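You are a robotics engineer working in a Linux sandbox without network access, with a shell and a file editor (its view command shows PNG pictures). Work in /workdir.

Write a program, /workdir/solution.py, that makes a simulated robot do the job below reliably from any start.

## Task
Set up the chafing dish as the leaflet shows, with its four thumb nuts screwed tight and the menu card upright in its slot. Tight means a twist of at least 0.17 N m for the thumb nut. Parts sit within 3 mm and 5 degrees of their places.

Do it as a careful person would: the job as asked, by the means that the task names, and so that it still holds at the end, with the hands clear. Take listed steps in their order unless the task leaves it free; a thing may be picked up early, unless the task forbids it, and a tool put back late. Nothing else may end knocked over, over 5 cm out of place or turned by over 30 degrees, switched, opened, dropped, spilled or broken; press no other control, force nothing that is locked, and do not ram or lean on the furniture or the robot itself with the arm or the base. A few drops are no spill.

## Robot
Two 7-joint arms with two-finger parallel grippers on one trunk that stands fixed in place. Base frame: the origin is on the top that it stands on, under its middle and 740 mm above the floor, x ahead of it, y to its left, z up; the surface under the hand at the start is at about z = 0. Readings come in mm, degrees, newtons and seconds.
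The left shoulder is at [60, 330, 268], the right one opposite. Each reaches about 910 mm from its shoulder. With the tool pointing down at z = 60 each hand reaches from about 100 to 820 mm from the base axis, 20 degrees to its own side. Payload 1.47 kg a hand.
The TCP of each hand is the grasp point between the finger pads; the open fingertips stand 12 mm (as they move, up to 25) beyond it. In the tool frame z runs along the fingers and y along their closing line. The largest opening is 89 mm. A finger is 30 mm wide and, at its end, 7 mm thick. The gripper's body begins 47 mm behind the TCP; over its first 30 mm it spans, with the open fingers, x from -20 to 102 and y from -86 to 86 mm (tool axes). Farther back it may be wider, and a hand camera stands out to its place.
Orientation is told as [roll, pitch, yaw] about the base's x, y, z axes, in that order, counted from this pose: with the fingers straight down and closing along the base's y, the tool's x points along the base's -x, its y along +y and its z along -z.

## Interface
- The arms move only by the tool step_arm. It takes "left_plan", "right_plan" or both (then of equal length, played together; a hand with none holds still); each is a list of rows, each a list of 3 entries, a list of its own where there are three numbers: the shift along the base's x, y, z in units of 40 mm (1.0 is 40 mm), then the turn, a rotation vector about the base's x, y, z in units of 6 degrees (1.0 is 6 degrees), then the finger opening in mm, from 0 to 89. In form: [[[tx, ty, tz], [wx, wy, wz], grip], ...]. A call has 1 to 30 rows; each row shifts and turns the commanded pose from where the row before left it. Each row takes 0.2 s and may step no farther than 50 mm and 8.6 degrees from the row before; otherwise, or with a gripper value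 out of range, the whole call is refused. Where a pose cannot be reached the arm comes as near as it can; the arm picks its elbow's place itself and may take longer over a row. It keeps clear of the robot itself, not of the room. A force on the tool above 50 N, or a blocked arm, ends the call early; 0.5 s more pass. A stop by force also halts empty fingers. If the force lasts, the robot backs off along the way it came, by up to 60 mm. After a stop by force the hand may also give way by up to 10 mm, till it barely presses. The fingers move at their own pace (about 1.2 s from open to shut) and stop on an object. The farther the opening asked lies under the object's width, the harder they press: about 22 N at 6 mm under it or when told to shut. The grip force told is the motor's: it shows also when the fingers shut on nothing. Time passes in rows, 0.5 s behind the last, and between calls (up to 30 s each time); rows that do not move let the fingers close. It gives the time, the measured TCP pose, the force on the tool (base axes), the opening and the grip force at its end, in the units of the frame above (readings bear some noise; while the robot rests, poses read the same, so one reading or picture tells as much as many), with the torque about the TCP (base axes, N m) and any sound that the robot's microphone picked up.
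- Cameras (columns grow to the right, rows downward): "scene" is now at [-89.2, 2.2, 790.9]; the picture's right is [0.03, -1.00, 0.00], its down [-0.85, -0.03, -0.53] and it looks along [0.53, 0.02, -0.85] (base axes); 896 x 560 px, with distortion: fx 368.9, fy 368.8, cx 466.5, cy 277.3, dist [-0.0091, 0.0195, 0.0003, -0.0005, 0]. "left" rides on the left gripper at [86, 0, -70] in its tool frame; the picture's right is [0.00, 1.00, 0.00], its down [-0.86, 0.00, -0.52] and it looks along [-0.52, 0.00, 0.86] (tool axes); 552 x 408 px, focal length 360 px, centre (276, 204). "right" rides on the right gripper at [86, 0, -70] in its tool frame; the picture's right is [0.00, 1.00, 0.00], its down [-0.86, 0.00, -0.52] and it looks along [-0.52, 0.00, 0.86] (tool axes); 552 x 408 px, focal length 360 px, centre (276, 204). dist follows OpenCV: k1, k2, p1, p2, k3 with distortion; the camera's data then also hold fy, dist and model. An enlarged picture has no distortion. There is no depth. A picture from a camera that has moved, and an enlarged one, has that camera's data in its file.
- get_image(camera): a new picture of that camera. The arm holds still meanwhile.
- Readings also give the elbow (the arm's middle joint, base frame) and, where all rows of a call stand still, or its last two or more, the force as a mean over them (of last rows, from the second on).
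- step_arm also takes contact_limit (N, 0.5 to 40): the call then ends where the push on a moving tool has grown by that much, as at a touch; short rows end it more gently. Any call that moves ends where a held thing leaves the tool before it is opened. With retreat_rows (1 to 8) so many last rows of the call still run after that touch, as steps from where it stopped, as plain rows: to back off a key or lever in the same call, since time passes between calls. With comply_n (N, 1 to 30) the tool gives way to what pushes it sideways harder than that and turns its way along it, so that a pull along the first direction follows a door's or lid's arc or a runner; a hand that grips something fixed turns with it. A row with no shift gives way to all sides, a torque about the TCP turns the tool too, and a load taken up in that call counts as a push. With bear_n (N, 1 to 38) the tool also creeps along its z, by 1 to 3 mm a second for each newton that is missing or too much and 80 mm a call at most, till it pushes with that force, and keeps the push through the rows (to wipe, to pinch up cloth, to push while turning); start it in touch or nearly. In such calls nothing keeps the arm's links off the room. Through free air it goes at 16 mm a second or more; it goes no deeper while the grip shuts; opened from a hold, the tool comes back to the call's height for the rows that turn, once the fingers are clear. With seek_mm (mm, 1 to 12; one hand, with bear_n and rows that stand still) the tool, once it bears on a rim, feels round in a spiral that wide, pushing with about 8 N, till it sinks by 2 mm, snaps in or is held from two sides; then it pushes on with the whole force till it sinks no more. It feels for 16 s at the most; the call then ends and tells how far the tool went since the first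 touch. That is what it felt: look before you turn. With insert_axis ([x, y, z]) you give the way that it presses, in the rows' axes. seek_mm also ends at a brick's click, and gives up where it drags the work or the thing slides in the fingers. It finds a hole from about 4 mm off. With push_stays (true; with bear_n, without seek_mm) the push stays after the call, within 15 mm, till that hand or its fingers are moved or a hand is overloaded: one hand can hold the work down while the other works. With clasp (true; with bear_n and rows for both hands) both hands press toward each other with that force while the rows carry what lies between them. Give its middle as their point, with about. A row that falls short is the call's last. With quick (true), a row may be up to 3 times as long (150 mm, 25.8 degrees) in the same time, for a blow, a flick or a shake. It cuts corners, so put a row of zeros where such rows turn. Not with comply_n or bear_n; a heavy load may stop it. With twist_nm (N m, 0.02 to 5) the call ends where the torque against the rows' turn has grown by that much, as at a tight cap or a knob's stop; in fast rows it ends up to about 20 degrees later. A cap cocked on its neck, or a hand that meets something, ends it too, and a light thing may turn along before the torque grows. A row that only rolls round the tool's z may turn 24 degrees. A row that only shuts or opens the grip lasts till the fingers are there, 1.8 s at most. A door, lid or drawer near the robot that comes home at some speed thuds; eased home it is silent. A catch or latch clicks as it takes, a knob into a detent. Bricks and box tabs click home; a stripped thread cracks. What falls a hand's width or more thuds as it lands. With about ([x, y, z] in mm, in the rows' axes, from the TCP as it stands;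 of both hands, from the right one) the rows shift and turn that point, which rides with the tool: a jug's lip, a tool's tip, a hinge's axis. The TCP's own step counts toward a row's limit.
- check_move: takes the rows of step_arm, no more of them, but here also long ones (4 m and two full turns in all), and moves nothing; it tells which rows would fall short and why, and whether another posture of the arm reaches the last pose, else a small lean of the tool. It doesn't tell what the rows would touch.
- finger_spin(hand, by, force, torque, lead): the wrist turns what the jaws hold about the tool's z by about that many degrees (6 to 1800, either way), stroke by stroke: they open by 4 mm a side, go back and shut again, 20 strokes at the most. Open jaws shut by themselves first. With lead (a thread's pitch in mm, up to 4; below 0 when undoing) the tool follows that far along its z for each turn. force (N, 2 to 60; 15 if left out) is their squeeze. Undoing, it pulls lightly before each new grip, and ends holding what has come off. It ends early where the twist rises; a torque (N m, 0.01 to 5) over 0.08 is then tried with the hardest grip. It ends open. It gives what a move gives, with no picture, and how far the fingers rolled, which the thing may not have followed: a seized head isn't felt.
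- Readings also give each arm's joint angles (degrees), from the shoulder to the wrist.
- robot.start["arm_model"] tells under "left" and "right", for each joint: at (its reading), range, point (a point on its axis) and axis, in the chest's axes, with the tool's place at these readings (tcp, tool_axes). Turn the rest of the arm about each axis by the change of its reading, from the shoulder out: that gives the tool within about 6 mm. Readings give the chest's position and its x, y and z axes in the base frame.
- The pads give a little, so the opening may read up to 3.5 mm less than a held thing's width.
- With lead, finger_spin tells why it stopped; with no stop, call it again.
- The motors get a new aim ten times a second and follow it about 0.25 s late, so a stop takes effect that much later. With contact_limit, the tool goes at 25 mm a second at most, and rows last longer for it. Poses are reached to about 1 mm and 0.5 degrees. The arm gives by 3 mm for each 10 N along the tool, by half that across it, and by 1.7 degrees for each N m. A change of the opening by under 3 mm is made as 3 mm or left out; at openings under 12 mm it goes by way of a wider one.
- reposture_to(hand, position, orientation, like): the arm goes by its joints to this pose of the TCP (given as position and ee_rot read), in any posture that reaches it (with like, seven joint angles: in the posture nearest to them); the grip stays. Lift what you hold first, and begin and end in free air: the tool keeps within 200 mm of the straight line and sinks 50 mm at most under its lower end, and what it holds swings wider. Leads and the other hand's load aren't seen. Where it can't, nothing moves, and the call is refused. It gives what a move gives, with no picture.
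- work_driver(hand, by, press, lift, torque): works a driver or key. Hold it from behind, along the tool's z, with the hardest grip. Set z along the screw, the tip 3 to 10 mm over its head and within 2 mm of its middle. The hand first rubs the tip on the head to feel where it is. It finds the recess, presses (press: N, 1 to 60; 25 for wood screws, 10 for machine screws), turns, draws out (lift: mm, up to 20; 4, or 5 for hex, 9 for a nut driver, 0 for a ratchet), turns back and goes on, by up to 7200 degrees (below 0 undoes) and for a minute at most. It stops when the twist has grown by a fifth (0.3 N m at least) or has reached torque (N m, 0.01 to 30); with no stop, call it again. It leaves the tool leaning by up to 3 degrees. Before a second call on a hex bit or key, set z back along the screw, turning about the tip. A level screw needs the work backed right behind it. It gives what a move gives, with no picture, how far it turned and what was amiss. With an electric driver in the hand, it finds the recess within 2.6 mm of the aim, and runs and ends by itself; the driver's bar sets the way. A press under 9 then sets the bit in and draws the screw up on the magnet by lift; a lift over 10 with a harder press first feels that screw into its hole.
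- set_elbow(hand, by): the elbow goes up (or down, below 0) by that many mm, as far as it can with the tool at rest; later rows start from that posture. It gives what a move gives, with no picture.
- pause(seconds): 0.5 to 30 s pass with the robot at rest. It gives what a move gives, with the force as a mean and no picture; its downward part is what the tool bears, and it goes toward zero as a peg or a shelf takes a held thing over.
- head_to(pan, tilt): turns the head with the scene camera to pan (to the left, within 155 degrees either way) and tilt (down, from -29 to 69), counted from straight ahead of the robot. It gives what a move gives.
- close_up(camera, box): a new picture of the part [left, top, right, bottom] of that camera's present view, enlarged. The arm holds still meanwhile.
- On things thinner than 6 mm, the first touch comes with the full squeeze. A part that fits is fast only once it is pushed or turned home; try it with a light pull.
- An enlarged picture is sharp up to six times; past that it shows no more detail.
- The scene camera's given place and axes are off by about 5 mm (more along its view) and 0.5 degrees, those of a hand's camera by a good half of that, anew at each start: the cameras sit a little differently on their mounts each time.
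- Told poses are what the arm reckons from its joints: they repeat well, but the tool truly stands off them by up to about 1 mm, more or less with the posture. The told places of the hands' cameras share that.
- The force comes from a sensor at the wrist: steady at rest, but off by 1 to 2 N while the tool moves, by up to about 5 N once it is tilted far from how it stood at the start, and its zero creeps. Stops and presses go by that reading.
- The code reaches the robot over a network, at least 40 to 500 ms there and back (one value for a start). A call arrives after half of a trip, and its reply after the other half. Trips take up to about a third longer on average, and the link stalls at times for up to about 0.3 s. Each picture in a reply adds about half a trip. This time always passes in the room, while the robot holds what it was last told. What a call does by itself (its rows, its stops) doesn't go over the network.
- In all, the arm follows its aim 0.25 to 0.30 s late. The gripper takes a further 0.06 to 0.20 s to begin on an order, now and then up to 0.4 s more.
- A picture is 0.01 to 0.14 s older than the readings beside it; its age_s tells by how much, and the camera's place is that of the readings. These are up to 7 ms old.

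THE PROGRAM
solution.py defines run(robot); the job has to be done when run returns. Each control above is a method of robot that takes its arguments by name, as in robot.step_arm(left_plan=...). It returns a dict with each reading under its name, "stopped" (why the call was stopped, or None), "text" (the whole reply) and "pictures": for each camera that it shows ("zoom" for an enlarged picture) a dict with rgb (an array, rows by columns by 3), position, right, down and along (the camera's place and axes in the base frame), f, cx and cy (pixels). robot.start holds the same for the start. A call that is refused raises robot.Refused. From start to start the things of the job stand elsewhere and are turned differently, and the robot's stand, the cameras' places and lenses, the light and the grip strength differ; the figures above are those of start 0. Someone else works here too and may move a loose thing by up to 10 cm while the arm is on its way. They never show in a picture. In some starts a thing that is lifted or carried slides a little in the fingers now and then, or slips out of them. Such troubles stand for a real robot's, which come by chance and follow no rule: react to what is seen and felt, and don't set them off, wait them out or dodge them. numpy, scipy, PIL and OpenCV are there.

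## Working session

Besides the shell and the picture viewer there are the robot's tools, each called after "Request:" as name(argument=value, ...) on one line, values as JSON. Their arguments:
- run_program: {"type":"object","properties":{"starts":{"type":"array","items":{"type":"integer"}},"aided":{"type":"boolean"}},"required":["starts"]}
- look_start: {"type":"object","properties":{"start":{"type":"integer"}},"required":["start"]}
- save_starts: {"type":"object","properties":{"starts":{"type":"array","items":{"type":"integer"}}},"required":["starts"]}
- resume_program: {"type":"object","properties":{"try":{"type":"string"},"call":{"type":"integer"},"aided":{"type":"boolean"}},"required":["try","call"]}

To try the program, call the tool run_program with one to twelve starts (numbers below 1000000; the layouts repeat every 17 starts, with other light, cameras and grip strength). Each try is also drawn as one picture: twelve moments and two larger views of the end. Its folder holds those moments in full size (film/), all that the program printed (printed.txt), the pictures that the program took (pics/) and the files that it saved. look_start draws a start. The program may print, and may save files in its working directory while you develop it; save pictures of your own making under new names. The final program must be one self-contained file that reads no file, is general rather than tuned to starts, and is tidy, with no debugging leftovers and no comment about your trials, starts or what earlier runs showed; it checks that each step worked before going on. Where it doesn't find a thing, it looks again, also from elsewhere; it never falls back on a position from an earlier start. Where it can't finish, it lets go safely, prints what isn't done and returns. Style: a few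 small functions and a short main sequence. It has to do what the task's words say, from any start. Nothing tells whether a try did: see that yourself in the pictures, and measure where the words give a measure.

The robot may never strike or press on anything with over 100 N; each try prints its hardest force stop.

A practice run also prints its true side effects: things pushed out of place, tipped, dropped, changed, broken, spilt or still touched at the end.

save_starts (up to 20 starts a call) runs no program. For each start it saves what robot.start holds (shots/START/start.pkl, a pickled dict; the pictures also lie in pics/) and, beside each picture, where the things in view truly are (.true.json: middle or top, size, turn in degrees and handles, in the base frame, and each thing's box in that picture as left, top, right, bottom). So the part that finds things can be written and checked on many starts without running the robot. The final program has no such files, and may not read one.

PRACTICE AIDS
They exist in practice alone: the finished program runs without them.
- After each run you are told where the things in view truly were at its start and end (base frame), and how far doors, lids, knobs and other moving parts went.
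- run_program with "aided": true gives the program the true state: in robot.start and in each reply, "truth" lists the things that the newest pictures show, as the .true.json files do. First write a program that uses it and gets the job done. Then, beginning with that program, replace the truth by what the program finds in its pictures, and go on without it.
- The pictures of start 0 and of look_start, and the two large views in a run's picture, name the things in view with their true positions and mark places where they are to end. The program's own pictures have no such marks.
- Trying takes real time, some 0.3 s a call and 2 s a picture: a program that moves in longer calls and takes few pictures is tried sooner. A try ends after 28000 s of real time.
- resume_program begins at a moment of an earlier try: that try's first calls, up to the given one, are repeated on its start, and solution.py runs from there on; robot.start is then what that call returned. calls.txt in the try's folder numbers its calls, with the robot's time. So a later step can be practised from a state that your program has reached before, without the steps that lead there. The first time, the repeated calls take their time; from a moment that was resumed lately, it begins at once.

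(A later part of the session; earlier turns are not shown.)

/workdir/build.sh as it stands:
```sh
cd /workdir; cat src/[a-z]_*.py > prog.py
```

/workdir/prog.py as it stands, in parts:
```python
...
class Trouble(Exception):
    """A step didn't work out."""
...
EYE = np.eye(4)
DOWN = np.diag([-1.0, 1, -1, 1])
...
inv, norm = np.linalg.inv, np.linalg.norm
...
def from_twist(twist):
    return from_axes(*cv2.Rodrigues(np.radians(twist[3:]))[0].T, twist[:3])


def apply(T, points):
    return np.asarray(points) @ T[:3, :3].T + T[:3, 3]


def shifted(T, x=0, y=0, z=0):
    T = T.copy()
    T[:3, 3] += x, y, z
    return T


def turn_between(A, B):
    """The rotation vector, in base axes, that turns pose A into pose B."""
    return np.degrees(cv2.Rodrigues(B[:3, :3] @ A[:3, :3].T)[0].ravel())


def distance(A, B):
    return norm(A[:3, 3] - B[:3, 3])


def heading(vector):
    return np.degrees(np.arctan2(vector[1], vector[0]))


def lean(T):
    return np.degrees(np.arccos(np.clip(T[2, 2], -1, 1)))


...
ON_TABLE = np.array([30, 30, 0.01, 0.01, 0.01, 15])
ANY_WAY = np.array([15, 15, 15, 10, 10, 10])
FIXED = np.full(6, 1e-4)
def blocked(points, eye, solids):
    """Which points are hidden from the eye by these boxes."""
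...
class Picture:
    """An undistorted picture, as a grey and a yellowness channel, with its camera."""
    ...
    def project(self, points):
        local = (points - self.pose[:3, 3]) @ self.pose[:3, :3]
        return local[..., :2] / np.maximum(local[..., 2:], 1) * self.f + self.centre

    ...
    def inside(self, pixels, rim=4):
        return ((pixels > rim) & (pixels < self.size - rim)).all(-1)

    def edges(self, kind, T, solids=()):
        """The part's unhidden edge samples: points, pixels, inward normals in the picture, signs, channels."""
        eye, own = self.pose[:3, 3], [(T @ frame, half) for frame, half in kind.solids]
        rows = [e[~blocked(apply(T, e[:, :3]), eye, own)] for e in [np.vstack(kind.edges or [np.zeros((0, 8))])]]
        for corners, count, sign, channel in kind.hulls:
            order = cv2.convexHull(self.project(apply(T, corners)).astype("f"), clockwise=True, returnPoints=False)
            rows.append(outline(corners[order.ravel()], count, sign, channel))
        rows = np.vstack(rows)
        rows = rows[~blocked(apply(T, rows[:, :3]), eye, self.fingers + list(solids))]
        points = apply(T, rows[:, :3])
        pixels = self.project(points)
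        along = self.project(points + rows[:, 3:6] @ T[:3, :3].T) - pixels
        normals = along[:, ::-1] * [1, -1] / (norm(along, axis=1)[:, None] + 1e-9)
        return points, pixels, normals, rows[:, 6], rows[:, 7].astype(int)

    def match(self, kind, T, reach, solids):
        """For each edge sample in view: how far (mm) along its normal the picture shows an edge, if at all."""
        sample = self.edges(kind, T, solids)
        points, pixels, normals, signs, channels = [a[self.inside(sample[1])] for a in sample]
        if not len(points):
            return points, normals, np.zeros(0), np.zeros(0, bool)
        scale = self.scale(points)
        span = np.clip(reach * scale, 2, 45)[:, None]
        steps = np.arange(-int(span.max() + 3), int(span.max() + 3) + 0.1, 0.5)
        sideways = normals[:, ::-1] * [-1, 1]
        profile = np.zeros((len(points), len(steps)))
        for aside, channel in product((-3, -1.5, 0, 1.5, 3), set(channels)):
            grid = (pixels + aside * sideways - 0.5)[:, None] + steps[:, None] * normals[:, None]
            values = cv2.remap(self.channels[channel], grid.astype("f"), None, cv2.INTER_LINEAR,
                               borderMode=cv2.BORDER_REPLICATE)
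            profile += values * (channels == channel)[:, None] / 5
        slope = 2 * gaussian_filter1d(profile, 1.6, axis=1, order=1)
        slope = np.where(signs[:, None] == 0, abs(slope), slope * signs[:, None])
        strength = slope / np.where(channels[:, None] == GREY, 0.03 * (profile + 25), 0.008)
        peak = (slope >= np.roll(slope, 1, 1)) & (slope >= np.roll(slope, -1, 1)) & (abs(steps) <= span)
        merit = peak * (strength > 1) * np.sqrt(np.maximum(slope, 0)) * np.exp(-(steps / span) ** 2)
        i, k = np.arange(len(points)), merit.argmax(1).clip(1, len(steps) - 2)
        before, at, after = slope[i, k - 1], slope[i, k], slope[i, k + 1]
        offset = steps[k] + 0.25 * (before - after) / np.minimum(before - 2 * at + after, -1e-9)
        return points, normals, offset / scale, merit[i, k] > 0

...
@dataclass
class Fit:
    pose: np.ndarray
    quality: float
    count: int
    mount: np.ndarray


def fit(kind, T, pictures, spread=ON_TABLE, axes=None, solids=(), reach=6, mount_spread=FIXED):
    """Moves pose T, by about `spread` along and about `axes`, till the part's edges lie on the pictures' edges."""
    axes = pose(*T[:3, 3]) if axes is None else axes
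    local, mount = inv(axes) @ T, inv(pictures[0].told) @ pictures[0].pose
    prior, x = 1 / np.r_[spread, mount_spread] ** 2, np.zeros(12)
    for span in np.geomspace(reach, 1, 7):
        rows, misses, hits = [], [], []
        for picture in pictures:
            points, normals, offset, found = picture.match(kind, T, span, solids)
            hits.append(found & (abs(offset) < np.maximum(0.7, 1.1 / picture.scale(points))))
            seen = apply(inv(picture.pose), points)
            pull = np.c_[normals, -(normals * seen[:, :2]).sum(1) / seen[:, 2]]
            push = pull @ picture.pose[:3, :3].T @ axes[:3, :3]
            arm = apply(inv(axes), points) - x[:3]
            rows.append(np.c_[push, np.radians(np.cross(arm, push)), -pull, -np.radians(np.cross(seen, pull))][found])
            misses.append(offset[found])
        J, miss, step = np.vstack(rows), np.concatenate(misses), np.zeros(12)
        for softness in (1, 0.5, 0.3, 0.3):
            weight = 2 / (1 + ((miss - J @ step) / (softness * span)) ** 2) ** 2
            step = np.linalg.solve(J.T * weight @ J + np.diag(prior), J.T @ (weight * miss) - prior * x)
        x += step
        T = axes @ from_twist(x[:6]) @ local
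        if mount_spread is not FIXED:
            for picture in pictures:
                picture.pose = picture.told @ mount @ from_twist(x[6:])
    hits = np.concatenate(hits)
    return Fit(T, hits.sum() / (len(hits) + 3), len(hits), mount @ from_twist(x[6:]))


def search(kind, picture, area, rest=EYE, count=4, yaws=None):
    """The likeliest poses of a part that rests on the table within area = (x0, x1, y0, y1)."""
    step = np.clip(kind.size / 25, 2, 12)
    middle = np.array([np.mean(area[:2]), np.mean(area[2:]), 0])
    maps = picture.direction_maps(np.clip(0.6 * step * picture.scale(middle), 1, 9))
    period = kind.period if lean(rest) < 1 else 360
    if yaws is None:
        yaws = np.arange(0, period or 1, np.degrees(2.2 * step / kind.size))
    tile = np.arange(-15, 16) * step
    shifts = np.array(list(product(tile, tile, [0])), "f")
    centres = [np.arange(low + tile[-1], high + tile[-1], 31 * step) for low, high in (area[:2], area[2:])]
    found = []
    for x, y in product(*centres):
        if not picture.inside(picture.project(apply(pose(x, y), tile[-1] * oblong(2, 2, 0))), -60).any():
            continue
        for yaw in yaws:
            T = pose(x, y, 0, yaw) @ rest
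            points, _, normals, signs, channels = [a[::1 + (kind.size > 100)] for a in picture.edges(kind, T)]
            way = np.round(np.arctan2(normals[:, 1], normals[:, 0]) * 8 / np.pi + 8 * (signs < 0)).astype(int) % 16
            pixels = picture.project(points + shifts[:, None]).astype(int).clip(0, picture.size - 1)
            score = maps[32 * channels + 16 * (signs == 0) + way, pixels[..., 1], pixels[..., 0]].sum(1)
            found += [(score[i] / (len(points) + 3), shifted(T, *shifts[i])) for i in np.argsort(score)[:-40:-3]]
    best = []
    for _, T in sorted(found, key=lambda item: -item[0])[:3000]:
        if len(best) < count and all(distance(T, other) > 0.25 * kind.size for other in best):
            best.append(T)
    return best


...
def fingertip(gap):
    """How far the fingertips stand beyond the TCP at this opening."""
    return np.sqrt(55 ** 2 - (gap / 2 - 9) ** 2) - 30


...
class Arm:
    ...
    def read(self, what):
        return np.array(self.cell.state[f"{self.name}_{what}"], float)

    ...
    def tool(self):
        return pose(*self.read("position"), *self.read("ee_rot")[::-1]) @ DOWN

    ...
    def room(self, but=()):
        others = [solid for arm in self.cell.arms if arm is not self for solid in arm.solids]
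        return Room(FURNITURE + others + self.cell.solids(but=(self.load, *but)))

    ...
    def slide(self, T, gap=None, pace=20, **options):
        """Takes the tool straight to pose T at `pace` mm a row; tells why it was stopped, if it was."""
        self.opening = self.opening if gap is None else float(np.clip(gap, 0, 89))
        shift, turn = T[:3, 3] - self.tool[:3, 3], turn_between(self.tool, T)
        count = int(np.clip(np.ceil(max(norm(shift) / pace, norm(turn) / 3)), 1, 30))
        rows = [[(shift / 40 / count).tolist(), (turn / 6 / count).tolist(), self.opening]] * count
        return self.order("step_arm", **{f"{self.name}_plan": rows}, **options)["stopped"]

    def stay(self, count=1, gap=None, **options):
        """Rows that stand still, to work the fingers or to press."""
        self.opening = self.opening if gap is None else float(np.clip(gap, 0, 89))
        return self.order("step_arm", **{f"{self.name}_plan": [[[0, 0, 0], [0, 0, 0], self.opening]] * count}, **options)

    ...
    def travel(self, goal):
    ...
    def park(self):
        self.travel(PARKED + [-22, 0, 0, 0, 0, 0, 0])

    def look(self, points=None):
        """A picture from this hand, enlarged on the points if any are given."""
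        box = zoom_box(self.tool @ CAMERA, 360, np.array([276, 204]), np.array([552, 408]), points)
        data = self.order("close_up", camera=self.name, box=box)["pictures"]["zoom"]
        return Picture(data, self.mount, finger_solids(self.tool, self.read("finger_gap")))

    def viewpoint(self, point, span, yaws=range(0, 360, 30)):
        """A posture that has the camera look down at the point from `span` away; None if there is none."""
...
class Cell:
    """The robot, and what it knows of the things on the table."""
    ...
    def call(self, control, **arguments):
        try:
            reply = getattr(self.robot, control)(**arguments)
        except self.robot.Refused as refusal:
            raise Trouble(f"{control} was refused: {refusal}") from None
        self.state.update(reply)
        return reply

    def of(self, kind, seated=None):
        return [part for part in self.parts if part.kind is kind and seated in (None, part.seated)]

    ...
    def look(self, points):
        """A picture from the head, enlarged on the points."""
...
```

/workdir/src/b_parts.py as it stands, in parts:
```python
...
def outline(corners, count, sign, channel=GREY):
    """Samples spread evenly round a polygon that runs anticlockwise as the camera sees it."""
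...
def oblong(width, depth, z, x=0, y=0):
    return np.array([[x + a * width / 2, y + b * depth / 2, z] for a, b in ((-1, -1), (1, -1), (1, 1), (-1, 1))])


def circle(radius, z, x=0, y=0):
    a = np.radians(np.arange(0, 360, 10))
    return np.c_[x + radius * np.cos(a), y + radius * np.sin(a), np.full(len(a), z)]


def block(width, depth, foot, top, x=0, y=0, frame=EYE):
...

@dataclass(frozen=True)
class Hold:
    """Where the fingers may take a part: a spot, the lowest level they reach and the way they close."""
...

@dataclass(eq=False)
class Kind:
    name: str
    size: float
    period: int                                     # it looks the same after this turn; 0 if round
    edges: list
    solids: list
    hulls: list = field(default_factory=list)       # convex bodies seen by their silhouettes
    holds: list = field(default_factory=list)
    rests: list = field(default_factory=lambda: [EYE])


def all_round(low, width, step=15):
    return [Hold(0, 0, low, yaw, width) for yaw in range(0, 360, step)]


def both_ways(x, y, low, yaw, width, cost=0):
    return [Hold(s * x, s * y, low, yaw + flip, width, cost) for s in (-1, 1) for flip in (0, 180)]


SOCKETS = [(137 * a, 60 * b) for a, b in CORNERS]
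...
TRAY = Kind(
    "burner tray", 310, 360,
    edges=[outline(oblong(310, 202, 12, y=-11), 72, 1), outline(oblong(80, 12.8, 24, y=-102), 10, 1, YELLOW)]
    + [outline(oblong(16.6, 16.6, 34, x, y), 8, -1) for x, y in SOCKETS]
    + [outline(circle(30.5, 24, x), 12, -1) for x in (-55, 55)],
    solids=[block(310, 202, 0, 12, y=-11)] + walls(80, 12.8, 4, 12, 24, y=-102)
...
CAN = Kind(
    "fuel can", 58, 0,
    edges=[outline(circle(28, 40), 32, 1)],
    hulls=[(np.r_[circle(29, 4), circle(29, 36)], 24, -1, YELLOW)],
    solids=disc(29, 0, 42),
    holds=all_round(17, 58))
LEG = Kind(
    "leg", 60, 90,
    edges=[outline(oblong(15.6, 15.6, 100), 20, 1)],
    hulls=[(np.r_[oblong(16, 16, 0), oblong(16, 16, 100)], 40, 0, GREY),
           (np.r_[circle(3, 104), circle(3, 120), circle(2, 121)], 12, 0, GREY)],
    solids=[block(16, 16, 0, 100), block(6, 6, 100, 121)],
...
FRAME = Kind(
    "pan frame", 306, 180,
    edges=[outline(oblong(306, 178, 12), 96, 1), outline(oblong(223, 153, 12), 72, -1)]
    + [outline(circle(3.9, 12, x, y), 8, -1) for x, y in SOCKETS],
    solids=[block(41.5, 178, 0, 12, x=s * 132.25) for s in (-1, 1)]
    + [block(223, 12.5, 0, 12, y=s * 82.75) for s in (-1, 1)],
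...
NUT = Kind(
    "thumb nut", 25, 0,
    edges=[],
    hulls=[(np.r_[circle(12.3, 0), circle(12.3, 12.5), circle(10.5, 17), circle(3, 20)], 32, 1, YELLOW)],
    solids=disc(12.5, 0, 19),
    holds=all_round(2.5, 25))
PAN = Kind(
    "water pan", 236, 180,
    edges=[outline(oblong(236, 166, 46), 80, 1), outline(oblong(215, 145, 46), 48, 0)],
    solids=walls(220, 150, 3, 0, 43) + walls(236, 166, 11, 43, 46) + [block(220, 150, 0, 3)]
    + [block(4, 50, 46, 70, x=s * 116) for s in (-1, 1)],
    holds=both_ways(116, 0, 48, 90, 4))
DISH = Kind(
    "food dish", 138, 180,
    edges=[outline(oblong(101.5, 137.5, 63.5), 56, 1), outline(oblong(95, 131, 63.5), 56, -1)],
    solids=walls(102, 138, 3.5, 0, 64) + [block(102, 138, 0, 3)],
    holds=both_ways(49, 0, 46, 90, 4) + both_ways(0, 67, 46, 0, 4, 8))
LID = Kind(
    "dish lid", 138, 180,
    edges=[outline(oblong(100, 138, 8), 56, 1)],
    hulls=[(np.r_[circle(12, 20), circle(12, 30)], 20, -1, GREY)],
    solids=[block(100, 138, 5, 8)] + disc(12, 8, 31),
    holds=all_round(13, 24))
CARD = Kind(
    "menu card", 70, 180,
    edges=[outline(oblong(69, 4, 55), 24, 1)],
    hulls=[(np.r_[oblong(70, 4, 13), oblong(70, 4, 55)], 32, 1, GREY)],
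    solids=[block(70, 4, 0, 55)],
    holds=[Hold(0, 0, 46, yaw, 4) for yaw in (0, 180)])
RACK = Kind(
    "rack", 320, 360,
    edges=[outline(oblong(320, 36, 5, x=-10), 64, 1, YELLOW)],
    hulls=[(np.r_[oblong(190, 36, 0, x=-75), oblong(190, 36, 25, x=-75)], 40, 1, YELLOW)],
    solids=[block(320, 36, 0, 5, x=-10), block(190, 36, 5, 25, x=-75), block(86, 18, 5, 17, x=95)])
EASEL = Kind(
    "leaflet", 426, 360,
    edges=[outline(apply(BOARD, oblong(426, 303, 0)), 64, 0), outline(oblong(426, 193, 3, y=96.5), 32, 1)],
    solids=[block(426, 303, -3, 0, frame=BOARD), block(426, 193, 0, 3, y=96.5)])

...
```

View /workdir/v/a.png

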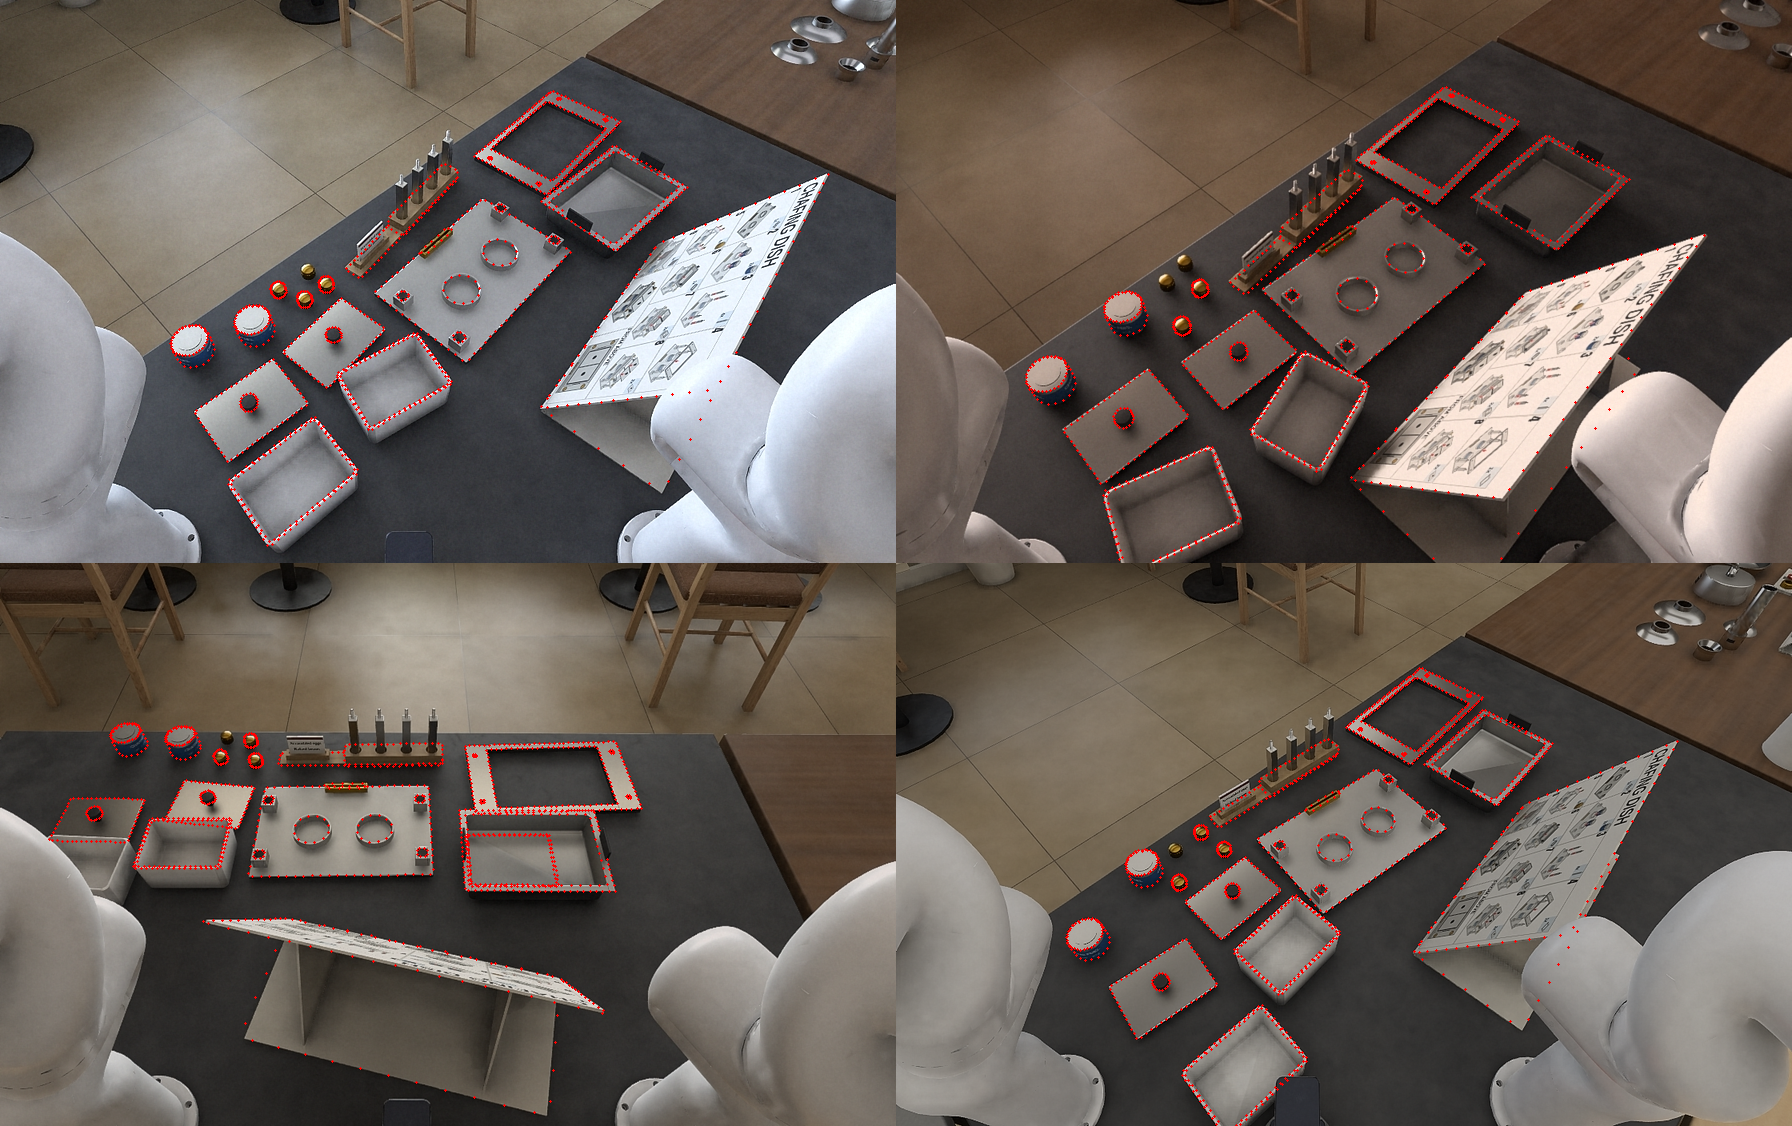

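```bash
cd /workdir && python - <<'E'
s=open('src/b_parts.py').read()
s=s.replace('''def all_round(''','''@dataclass(eq=False)
class Part:
    kind: Kind
    pose: np.ndarray
    seated: bool = False

    @property
    def solids(self):
        return [(self.pose @ frame, half) for frame, half in self.kind.solids]

    @property
    def corners(self):
        return np.vstack([apply(frame, list(product(*zip(-half, half)))) for frame, half in self.solids])

    def moved(self, move):
        return Part(self.kind, move @ self.pose)


def all_round(''')
s=s.replace('''block(426, 193, 0, 3, y=96.5)''','block(400, 193, 0, 3, y=96.5)').replace("oblong(426, 193, 3, y=96.5)","oblong(400, 193, 3, y=96.5)")
s=s[:s.index("KIT = ")]+'''FULL_RACK = [Part(RACK, EYE), Part(CARD, pose(95, 0, 5))] + [Part(LEG, pose(-50 * i, 0, 5)) for i in range(4)]
KIT = {TRAY: 1, EASEL: 1, RACK: 1, FRAME: 1, PAN: 1, DISH: 2, LID: 2, CAN: 2, NUT: 4, LEG: 4, CARD: 1}


'''
open('src/b_parts.py','w').write(s)
s=open('src/e_robot.py').read()
a=s.index("@dataclass(eq=False)\nclass Part"); b=s.index("@dataclass\nclass Access")
open('src/e_robot.py','w').write(s[:a]+s[b:])

s=open('src/c_vision.py').read()
a=s.index("    def edges(self"); b=s.index("        if not len(points):")
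s=s[:a]+'''    def edges(self, parts, solids=()):
        """The parts' unhidden edge samples: points, pixels, inward normals in the picture, signs, channels."""
        eye, samples = self.pose[:3, 3], []
        for part in parts:
            T, rows = part.pose, np.vstack(part.kind.edges or [np.zeros((0, 8))])
            rows = [rows[~blocked(apply(T, rows[:, :3]), eye, part.solids)]]
            for corners, count, sign, channel in part.kind.hulls:
                order = cv2.convexHull(self.project(apply(T, corners)).astype("f"), clockwise=True, returnPoints=False)
                rows.append(outline(corners[order.ravel()], count, sign, channel))
            rows = np.vstack(rows)
            rows[:, :3], rows[:, 3:6] = apply(T, rows[:, :3]), rows[:, 3:6] @ T[:3, :3].T
            others = [solid for other in parts if other is not part for solid in other.solids]
            samples.append(rows[~blocked(rows[:, :3], eye, self.fingers + list(solids) + others)])
        rows = np.vstack(samples)
        pixels = self.project(rows[:, :3])
        along = self.project(rows[:, :3] + rows[:, 3:6]) - pixels
        normals = along[:, ::-1] * [1, -1] / (norm(along, axis=1)[:, None] + 1e-9)
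        return rows[:, :3], pixels, normals, rows[:, 6], rows[:, 7].astype(int)

    def match(self, parts, reach, solids):
        """For each edge sample in view: how far (mm) along its normal the picture shows an edge, if at all."""
        sample = self.edges(parts, solids)
        points, pixels, normals, signs, channels = [a[self.inside(sample[1])] for a in sample]
'''+s[b:]
s=s.replace('''class Fit:
    pose: np.ndarray
    quality: float
    count: int
''','''class Fit:
    move: np.ndarray
    quality: float                                  # the share of the edge samples in view that the pictures show
    count: int
''')
s=s.replace('''def fit(kind, T, pictures, spread=ON_TABLE, axes=None, solids=(), reach=6, mount_spread=FIXED):
    """Moves pose T, by about `spread` along and about `axes`, till the part's edges lie on the pictures' edges."""
    axes = pose(*T[:3, 3]) if axes is None else axes
    local, mount = inv(axes) @ T, inv(pictures[0].told) @ pictures[0].pose
''','''def fit(parts, pictures, spread=ON_TABLE, axes=None, solids=(), reach=6, mount_spread=FIXED):
    """The move, of about `spread` along and about `axes`, that lays the parts' edges on the pictures' edges."""
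    axes = pose(*parts[0].pose[:3, 3]) if axes is None else axes
    move, mount = EYE, inv(pictures[0].told) @ pictures[0].pose
''')
s=s.replace("picture.match(kind, T, span, solids)","picture.match([p.moved(move) for p in parts], span, solids)")
s=s.replace("T = axes @ from_twist(x[:6]) @ local","move = axes @ from_twist(x[:6]) @ inv(axes)")
s=s.replace("return Fit(T, hits","return Fit(move, hits")
s=s.replace('''def search(kind, picture, area, rest=EYE, count=4, yaws=None):
    """The likeliest poses of a part that rests on the table within area = (x0, x1, y0, y1)."""
''','''def search(parts, picture, area, count=4):
    """The likeliest places for a group of parts, given at the origin, within area = (x0, x1, y0, y1)."""
    kind = parts[0].kind
''')
s=s.replace('''    period = kind.period if lean(rest) < 1 else 360
    if yaws is None:
        yaws = np.arange(0, period or 1, np.degrees(2.2 * step / kind.size))
''','''    period = kind.period if lean(parts[0].pose) < 1 else 360
    yaws = np.arange(0, period or 1, np.degrees(2.2 * step / kind.size))
''')
s=s.replace('''            T = pose(x, y, 0, yaw) @ rest
            points, _, normals, signs, channels = [a[::1 + (kind.size > 100)] for a in picture.edges(kind, T)]
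''','''            T = pose(x, y, 0, yaw)
            sample = picture.edges([part.moved(T) for part in parts])
            points, _, normals, signs, channels = [a[::1 + len(a) // 80] for a in sample]
''')
s=s.replace("> 0.25 * kind.size for","> 0.2 * kind.size + 10 for")
open('src/c_vision.py','w').write(s)
E
cat > src/f_finding.py <<'E'
# ---------------------------------------------------------------- finding things

WORK_AREA = (30, 1050, -600, 680)
SURE = {NUT: 0.35, RACK: 0.4, LEG: 0.45, CARD: 0.45, EASEL: 0.68}


def is_sure(kind, found):
    return found.quality > SURE.get(kind, 0.6) and found.count >= 12


def around(point, reach):
    return point[0] - reach, point[0] + reach, point[1] - reach, point[1] + reach


def area_corners(area, z=0):
    return np.array(list(product(area[:2], area[2:], [z])), float)


def covers(part, point):
    corners, local = apply(inv(part.pose), part.corners), apply(inv(part.pose), point)
    return ((corners.min(0) < local) & (local < corners.max(0)))[:2].all()


def detect(cell, group, picture, area, count=1, but=()):
    """The parts of up to `count` such groups that the picture shows in places where nothing else is known to be."""
    kind, solids, found = group[0].kind, cell.solids(but), []
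    known = [part for part in cell.parts if part not in but]
    fits = [(fit([part.moved(T) for part in group], [picture], ROUGH, solids=solids, reach=10), T)
            for T in search(group, picture, area, 2 * count + 3)]
    for result, T in sorted(fits, key=lambda pair: -pair[0].quality):
        new = [part.moved(result.move @ T) for part in group]
        if is_sure(kind, result) and len(found) < count * len(group) and not any(
                covers(part, new[0].pose[:3, 3]) or covers(new[0], part.pose[:3, 3]) for part in known + found):
            found += new
    return found


def refit(cell, parts, pictures, spread=ON_TABLE, **options):
    """Fits the parts as one body, and takes their new poses if the pictures bear them out."""
    found = fit(parts, pictures, spread, solids=cell.solids(but=parts), **options)
    if is_sure(parts[0].kind, found):
        for part in parts:
            part.pose = found.move @ part.pose
    return found if is_sure(parts[0].kind, found) else None


def survey(cell, picture, area):
    """Adds the parts of the kit that are not yet known."""
    for kind, count in KIT.items():
        missing = count - len(cell.of(kind))
        if missing and kind not in (LEG, CARD):
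            cell.parts += detect(cell, FULL_RACK if kind is RACK else [Part(kind, EYE)], picture, area, missing)


def calibrate(arm):
    """Finds how the hand's camera truly sits, from views of the tray from all sides."""
    cell, pictures = arm.cell, []
    tray = cell.of(TRAY)[0]
    for first in (0, 90, 180, 270):
        joints = arm.viewpoint(apply(tray.pose, [0, -11, 12]), 330, range(first, first + 90, 30))
        if joints is not None:
            arm.travel(joints)
            pictures.append(arm.look())
            if not refit(cell, [tray], pictures[-1:], reach=15):
                raise Trouble("the tray is not where it was seen")
    found = refit(cell, [tray], pictures, [5, 5, 0.5, 0.1, 0.1, 2], mount_spread=[3, 3, 3, 0.4, 0.4, 0.4])
    arm.mount = found.mount
    arm.park()


def get_ready(cell):
    for arm in cell.arms:
        arm.slide(shifted(arm.tool, z=430 - arm.tool[2, 3]), pace=35)
    for arm in cell.arms:
        arm.park()
    cell.call("head_to", pan=0, tilt=52)
    cell.head = cell.call("get_image", camera="scene")["pictures"]["scene"]
    overview = cell.look(area_corners((130, 900, -480, 480)))
    survey(cell, overview, WORK_AREA)
    for arm in cell.arms:
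        calibrate(arm)
    cell.mount = fit(cell.of(TRAY), [overview], FIXED, reach=15, mount_spread=[5, 5, 7, 0.5, 0.5, 0.5]).mount
    racked = cell.of(RACK) + cell.of(CARD) + cell.of(LEG)
    for group in [racked] + [[part] for part in cell.parts if part not in racked + cell.of(TRAY)]:
        refit(cell, group, [overview], reach=12)
    survey(cell, overview, WORK_AREA)


E
sed -i 's/^ANY_WAY = /ROUGH = np.array([30, 30, 4, 0.5, 0.5, 15])\nANY_WAY = /' src/c_vision.py
sed -i 's/1 \/ np.r_\[spread, mount_spread\] \*\* 2/1.0 \/ np.r_[spread, mount_spread] ** 2/' src/c_vision.py
cat > src/g_handling.py <<'E'
# ---------------------------------------------------------------- taking and setting down

RISE = 100
TILTS = (0, 12, -12, 24, -24, 36, -36)


@dataclass
class Seat:
    """Where a part belongs on its base, and how deep it goes in."""
    kind: Kind
    base: Part
    local: np.ndarray
    depth: float

    @property
    def pose(self):
        return self.base.pose @ self.local


@dataclass
class Plan:
    cost: float
    arm: Arm
    part: Part
    hold: Hold
    grasp: np.ndarray                               # the tool's pose in the part's frame
    take: Access
    turn: float                                     # of the part against its seat
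    put: Access


def grasp_pose(hold, tilt):
    height = hold.low + 15 * (np.cos(np.radians(tilt)) + abs(np.sin(np.radians(tilt))))
    return pose(hold.x, hold.y, height, hold.yaw, tilt) @ DOWN @ pose(z=15 - fingertip(hold.width))


def plan_move(cell, parts, goal, tilts=TILTS):
    """The easiest way to take one of these parts and to set it down at pose `goal`; None if there is none."""
    kind, best, known = parts[0].kind, None, {}
    rooms = {arm: arm.room() for arm in cell.arms}

    def access(arm, T, gap):
        key = arm, gap, (T.round(2) + 0.0).tobytes()
        if key not in known:
            known[key] = arm.access(T, gap, RISE, rooms[arm])
        return known[key]

    for tilt, arm, hold in product(tilts, cell.arms, kind.holds):
        grasp, base_cost = grasp_pose(hold, tilt), hold.cost + abs(tilt) * 0.8
        for part, turn in product(parts, range(0, 360, kind.period or 15)):
            if best and base_cost >= best.cost:
                break
            take = access(arm, part.pose @ grasp, hold.width + 14)
            put = take and access(arm, goal @ pose(yaw=turn) @ grasp, hold.width + 8)
            if put:
                cost = base_cost + take.cost + put.cost + abs(take.joints - put.joints).max() / 40
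                if not best or cost < best.cost:
                    best = Plan(cost, arm, part, hold, grasp, take, turn, put)
    return best


def settle(arm, T):
    """Takes the tool to pose T as exactly as it goes."""
    for _ in range(3):
        if distance(arm.tool, T) > 0.25 or norm(turn_between(arm.tool, T)) > 0.15:
            stopped = arm.slide(T)
            if stopped:
                raise Trouble(f"the {arm.name} hand was stopped: {stopped}")


def check_load(arm, picture=None, reach=6):
    """Sees how the part lies in the fingers."""
    part = arm.load
    spread = [4, 0.4, 4, 1.5, 6, 1.5 if part.kind.period else 0.01]
    if not refit(arm.cell, [part], [picture or arm.look(part.corners)], spread, axes=arm.tool, reach=reach):
        raise Trouble(f"the {part.kind.name} is not in the hand as it should be")
    arm.carried = inv(arm.tool) @ part.pose


def pick(plan):
    arm, part, width = plan.arm, plan.part, plan.hold.width
    arm.travel(plan.take.joints)
    arm.stay(gap=max(width + 30, 70))
    for height, reach in ((30, 12), (0, 5)):
        if not refit(arm.cell, [part], [arm.look(part.corners)], reach=reach):
            raise Trouble(f"the {part.kind.name} is not where it was")
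        target = shifted(part.pose @ plan.grasp, z=height)
        stopped = arm.slide(target, gap=width + 14, **({} if height else {"contact_limit": 6}))
        if stopped:
            raise Trouble(f"the fingers met something on the way to the {part.kind.name}")
    settle(arm, target)
    arm.stay(gap=max(width - 10, 0))
    arm.load, arm.carried = part, inv(plan.grasp)
    arm.slide(shifted(arm.tool, z=25), pace=8)
    arm.slide(shifted(arm.tool, z=RISE - 25))
    check_load(arm)


def aim(arm, seat, turn, height):
    """Looks at the load and its seat, and takes the load to `height` over the seat."""
    cell, part = arm.cell, arm.load
    stand = cell.of(TRAY) + [other for other in cell.parts if other.seated]
    picture = arm.look()
    refit(cell, stand, [picture], [3, 3, 0.3, 0.05, 0.05, 1], reach=4)
    check_load(arm, reach=4)
    target = shifted(seat.pose @ pose(yaw=turn), z=height)
    if not part.kind.period:
        target = target @ pose(yaw=heading((inv(target) @ part.pose)[:3, 0]))
    settle(arm, target @ inv(arm.carried))


def lower(arm, seat, limit=6):
    """Lowers the load till it touches; tells how far over its seat it then is."""
    over = lambda: arm.load.pose[2, 3] - seat.pose[2, 3]
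    arm.slide(shifted(arm.tool, z=-over() - 2), pace=3, contact_limit=limit)
    return over()


def let_go(arm, width):
    part = arm.load
    arm.stay(gap=width + 8)
    arm.load = None
    arm.slide(shifted(arm.tool, z=25), pace=8)
    arm.slide(shifted(arm.tool, z=RISE - 25), gap=max(width + 8, 30))
    return part


E
sh build.sh
cat > dev.py <<'E'
"""dev harness: logging proxy, overlays, state pickles"""
import sys,time,pickle,os,traceback,importlib
import numpy as np, cv2
import prog as P
np.set_printoptions(precision=2,suppress=True,linewidth=200)
LOG=None; N=[0]; TRUTH={}
def log(*a):
    global LOG
    if LOG is None: LOG=open('log.txt','w')
    print(*a,file=LOG,flush=True)
def fmt(T):
    e=P.Rotation.from_matrix(T[:3,:3]).as_euler('xyz',degrees=True)
    return '(%.1f %.1f %.1f|%.1f %.1f %.1f)'%(*T[:3,3],*e)
class Proxy:
    def __init__(s,robot): s.r=robot; s.start=robot.start; s.Refused=robot.Refused; s.t0=time.time(); s.keep(robot.start)
    def keep(s,r):
        for t in r.get('truth') or []:
            if isinstance(t,dict): TRUTH.setdefault('last',[]).append(t)
    def __getattr__(s,name):
        def f(**k):
            N[0]+=1; d={}
            for a,v in k.items():
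                if a.endswith('_plan'):
                    v2=np.array([r[0]+r[1] for r in v]).sum(0)*[40,40,40,6,6,6]; d[a[0]]=f'{len(v)}x{v2.round(1)} g{v[-1][2]:.0f}'
                elif a in('like','orientation','position','box'): d[a[:3]]=np.round(v).astype(int).tolist()
                else: d[a]=v
            head=f'#{N[0]} {name} '+' '.join(f'{a}={v}' for a,v in d.items())
            try: r=getattr(s.r,name)(**k)
            except s.r.Refused as e: log(head,'REFUSED',e); raise
            h=k.get('hand') or ('left' if 'left_plan' in k else 'right' if 'right_plan' in k else None)
            TRUTH['last']=[]; s.keep(r)
            if h:
                extra=[l for l in r['text'].split('\n') if not any(l.startswith(p) for p in('time','left_','right_','chest','head pan','truth'))]
                log(head,f"\n     t{r.get('time')}/{time.time()-s.t0:.0f}",r.get(h+'_position'),r.get(h+'_ee_rot'),'F',r.get(h+'_force'),'M',r.get(h+'_wrist_torque'),'gap',r.get(h+'_finger_gap'),r.get(h+'_finger_force'),*extra)
            else: log(head)
            return r
        return f
def draw(im,pic,parts,col,solids=()):
    for u,v in pic.edges(parts,solids)[1]:
        if abs(u)<5000 and abs(v)<5000: cv2.circle(im,(int((u-.5)*16),int((v-.5)*16)),14,col,-1,cv2.LINE_AA,4)
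_init=P.Picture.__init__
def init(s,data,*a,**k):
    _init(s,data,*a,**k); s.im=data['rgb'][:,:,::-1].copy(); s.n=N[0]; s.args=({k:v for k,v in data.items()},a); s.truth=TRUTH.get('last') or []
P.Picture.__init__=init
_refit=P.refit; SAVE=[True]
_fit=P.fit; LAST=[None]
def fit(*a,**k):
    LAST[0]=_fit(*a,**k); return LAST[0]
P.fit=fit
def near(part,truth):
    c=P.apply(P.inv(part.pose),part.corners); c=P.apply(part.pose,(c.min(0)+c.max(0))/2)
    t=[a for a in truth if a.get('name','').endswith(part.kind.name)]
    if not t: return ''
    a=min(t,key=lambda a:P.norm(c-a['centre'])); per=part.kind.period or 1
    return f"err{(c-a['centre']).round(1)} yaw{(P.heading(part.pose[:3,0])-a['yaw']+per/2)%per-per/2:.1f} tilt{a['tilt']}"
def refit(cell,parts,pictures,*a,**k):
    before=[p.moved(P.EYE) for p in parts]; t=time.time()
    if SAVE[0]:
        os.makedirs('o',exist_ok=True)
        if SAVE[0]=='all': pickle.dump(dict(parts=pack(before),others=pack([p for p in cell.parts if p not in parts]),pics=[p.args for p in pictures],a=a,k=k),open(f'o/{N[0]:04d}_{parts[0].kind.name.split()[-1]}.pkl','wb'))
    r=_refit(cell,parts,pictures,*a,**k); f=LAST[0]
    after=[p.moved(f.move) for p in before]
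    log('   fit',parts[0].kind.name,len(parts),'OK' if r else 'FAIL',f'q{f.quality:.2f} n{f.count}',fmt(after[0].pose),'d',after[0].pose[:3,3]-before[0].pose[:3,3],P.turn_between(P.EYE,f.move),near(after[0],pictures[-1].truth),f'{time.time()-t:.1f}s',*(['mount',fmt(f.mount)] if 'mount_spread' in k else []))
    if SAVE[0]:
        for pic in pictures:
            draw(pic.im,pic,after,(0,0,255) if r else (255,0,255),cell.solids(but=parts)); cv2.imwrite(f'o/{pic.n:04d}.jpg',pic.im)
    return r
P.refit=refit
KINDS={k.name:k for k in vars(P).values() if isinstance(k,P.Kind)}
def pack(parts): return [dict(vars(p),kind=p.kind.name) for p in parts]
def unpack(ps): return [P.Part(**dict(p,kind=KINDS[p['kind']])) for p in ps]
def save(cell,name):
    os.makedirs('s',exist_ok=True)
    d=dict(parts=pack(cell.parts),mount=cell.mount,head=cell.head,state={k:v for k,v in cell.state.items() if k not in('pictures','truth')},n=N[0],
      arms=[(a.mount,a.opening,cell.parts.index(a.load) if a.load else None,a.carried) for a in cell.arms],extra={k:v for k,v in vars(cell).items() if k in('table',)})
    pickle.dump(d,open(f's/{name}.pkl','wb')); log('== SAVED',name,'at call',N[0])
class Fake:
    Refused=Exception
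def load(robot,path):
    d=pickle.load(open(path if path[0]=='/' else '/workdir/runs/'+path,'rb'))
    if robot is None: robot=Fake(); robot.start=d['state']
    cell=P.Cell.__new__(P.Cell); cell.robot=robot; cell.state={**d['state'],**robot.start}; cell.parts=unpack(d['parts']); cell.mount,cell.head=d['mount'],d['head']
    vars(cell).update(d.get('extra',{}))
    cell.arms=[P.Arm(cell,n) for n in P.SIDES]; N[0]=d['n']
    for a,(m,o,l,c) in zip(cell.arms,d['arms']): a.mount,a.opening,a.load,a.carried=m,o,None if l is None else cell.parts[l],c
    return cell
def guard(fn):
    def run(robot):
        try: fn(Proxy(robot))
        except Exception as e:
            log(traceback.format_exc()); print('EXC',repr(e))
    return run
E
cat > solution.py <<'E'
import sys; sys.path.insert(0,'/workdir')
import dev; from dev import log,fmt,save,load,guard
from prog import *
dev.SAVE[0]='all'
def simple(cell,seat):
    t=dev.time.time(); plan=plan_move(cell,cell.of(seat.kind,False),seat.pose)
    log('== PLAN',seat.kind.name,plan.arm.name,plan.cost,plan.hold,fmt(plan.grasp),plan.take.joints,plan.put.joints,dev.time.time()-t)
    arm=plan.arm; pick(plan); arm.travel(plan.put.joints)
    aim(arm,seat,plan.turn,seat.depth+8); aim(arm,seat,plan.turn,seat.depth+4)
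    over=lower(arm,seat); log('over',over)
    if over>2:
        arm.stay(10,bear_n=8,seek_mm=3,insert_axis=[0,0,-1]); log('over',lower(arm,seat))
    part=let_go(arm,plan.hold.width); part.seated=True
    refit(cell,[part],[arm.look(part.corners)],[3,3,3,1,1,3]); log('== RESULT',fmt(inv(seat.pose)@part.pose))
    arm.park()
@guard
def run(robot):
    cell=Cell(robot); get_ready(cell); save(cell,'ready')
    for p in cell.parts: log(p.kind.name,fmt(p.pose))
    tray=cell.of(TRAY)[0]
    for x in (-55,55): simple(cell,Seat(CAN,tray,pose(x,0,12),12))
    save(cell,'cans')
    for x,y in SOCKETS: simple(cell,Seat(LEG,tray,pose(x,y,12),22)); save(cell,'legs')
E
python -c "
import solution"
```

```text
(no output)
```

Request:
run_program(starts=[0,5], aided=true)

```text
start 0: the program ran to its end; ended at 76 s after 26 calls; force stops 0; side effects: none; picture: runs/009_start0/film.png
truly, at the start (base frame, mm): burner tray middle [525.0, -119.0, 17.0], turned 138.0 degrees; square leg middle [771.0, -76.0, 66.0], turned 144.0 degrees; square leg middle [731.0, -46.0, 66.0], turned 144.0 degrees; square leg middle [690.0, -17.0, 66.0], turned 144.0 degrees; square leg middle [650.0, 12.0, 66.0], turned 144.0 degrees; fuel can middle [405.0, 251.0, 21.0], turned 129.0 degrees; fuel can middle [367.0, 343.0, 21.0], turned 127.0 degrees; pan frame middle [891.0, -307.0, 6.0], turned 139.0 degrees; water pan middle [684.0, -392.0, 35.0], turned 133.0 degrees; food dish middle [288.0, 21.0, 32.0], turned -149.0 degrees; dish lid middle [384.0, 120.0, 16.0], turned -129.0 degrees; food dish middle [148.0, 149.0, 32.0], turned -139.0 degrees; dish lid middle [268.0, 235.0, 16.0], turned -139.0 degrees; menu card middle [573.0, 68.0, 33.0], turned 144.0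 degrees; thumb nut middle [526.0, 179.0, 10.0], turned 131.0 degrees; thumb nut middle [485.0, 224.0, 10.0], turned 153.0 degrees
truly, at the end (base frame, mm): burner tray middle [525.0, -119.0, 17.0], turned 138.0 degrees; square leg middle [771.0, -76.0, 66.0], turned 144.0 degrees; square leg middle [731.0, -46.0, 66.0], turned 144.0 degrees; square leg middle [690.0, -17.0, 66.0], turned 144.0 degrees; square leg middle [650.0, 12.0, 66.0], turned 144.0 degrees; fuel can middle [405.0, 251.0, 21.0], turned 129.0 degrees; fuel can middle [367.0, 343.0, 21.0], turned 127.0 degrees; pan frame middle [891.0, -307.0, 6.0], turned 139.0 degrees; water pan middle [684.0, -392.0, 35.0], turned 133.0 degrees; food dish middle [288.0, 21.0, 32.0], turned -149.0 degrees; dish lid middle [384.0, 120.0, 16.0], turned -129.0 degrees; food dish middle [148.0, 149.0, 32.0], turned -139.0 degrees; dish lid middle [268.0, 235.0, 16.0], turned -139.0 degrees; menu card middle [573.0, 68.0, 33.0], turned 144.0 degrees; thumb nut middle [526.0, 179.0, 10.0], turned 131.0 degrees; thumb nut middle [485.0, 224.0, 10.0], turned 153.0 degrees
EXC Trouble('the tray is not where it was seen')

start 5: the program ran to its end; ended at 47 s after 9 calls; force stops 0; side effects: none; picture: runs/009_start5/film.png
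truly, at the start (base frame, mm): burner tray middle [543.0, 113.0, 17.0], turned 91.0 degrees; square leg middle [732.0, -47.0, 66.0], turned 91.0 degrees; square leg middle [732.0, 3.0, 66.0], turned 91.0 degrees; square leg middle [731.0, 53.0, 66.0], turned 91.0 degrees; square leg middle [730.0, 103.0, 66.0], turned 91.0 degrees; fuel can middle [751.0, 449.0, 21.0], turned 85.0 degrees; fuel can middle [759.0, 560.0, 21.0], turned 89.0 degrees; pan frame middle [674.0, -273.0, 6.0], turned 93.0 degrees; water pan middle [476.0, -209.0, 35.0], turned 90.0 degrees; food dish middle [470.0, 366.0, 32.0], turned -180.0 degrees; dish lid middle [601.0, 365.0, 16.0], turned 173.0 degrees; food dish middle [432.0, 527.0, 32.0], turned 177.0 degrees; dish lid middle [563.0, 560.0, 16.0], turned 179.0 degrees; menu card middle [729.0, 198.0, 33.0], turned 91.0 degrees; thumb nut middle [767.0, 320.0, 10.0], turned 88.0 degrees; thumb nut middle [780.0, 370.0, 10.0], turned 93.0 degrees
truly, at the end (base frame, mm): burner tray middle [543.0, 113.0, 17.0], turned 91.0 degrees; square leg middle [732.0, -47.0, 66.0], turned 91.0 degrees; square leg middle [732.0, 3.0, 66.0], turned 91.0 degrees; square leg middle [731.0, 53.0, 66.0], turned 91.0 degrees; square leg middle [730.0, 103.0, 66.0], turned 91.0 degrees; fuel can middle [751.0, 449.0, 21.0], turned 85.0 degrees; fuel can middle [759.0, 560.0, 21.0], turned 89.0 degrees; pan frame middle [674.0, -273.0, 6.0], turned 93.0 degrees; water pan middle [476.0, -209.0, 35.0], turned 90.0 degrees; food dish middle [470.0, 366.0, 32.0], turned -180.0 degrees; dish lid middle [601.0, 365.0, 16.0], turned 173.0 degrees; food dish middle [432.0, 527.0, 32.0], turned 177.0 degrees; dish lid middle [563.0, 560.0, 16.0],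 turned 179.0 degrees; menu card middle [729.0, 198.0, 33.0], turned 91.0 degrees; thumb nut middle [767.0, 320.0, 10.0], turned 88.0 degrees; thumb nut middle [780.0, 370.0, 10.0], turned 93.0 degrees
EXC Trouble('the tray is not where it was seen')
```

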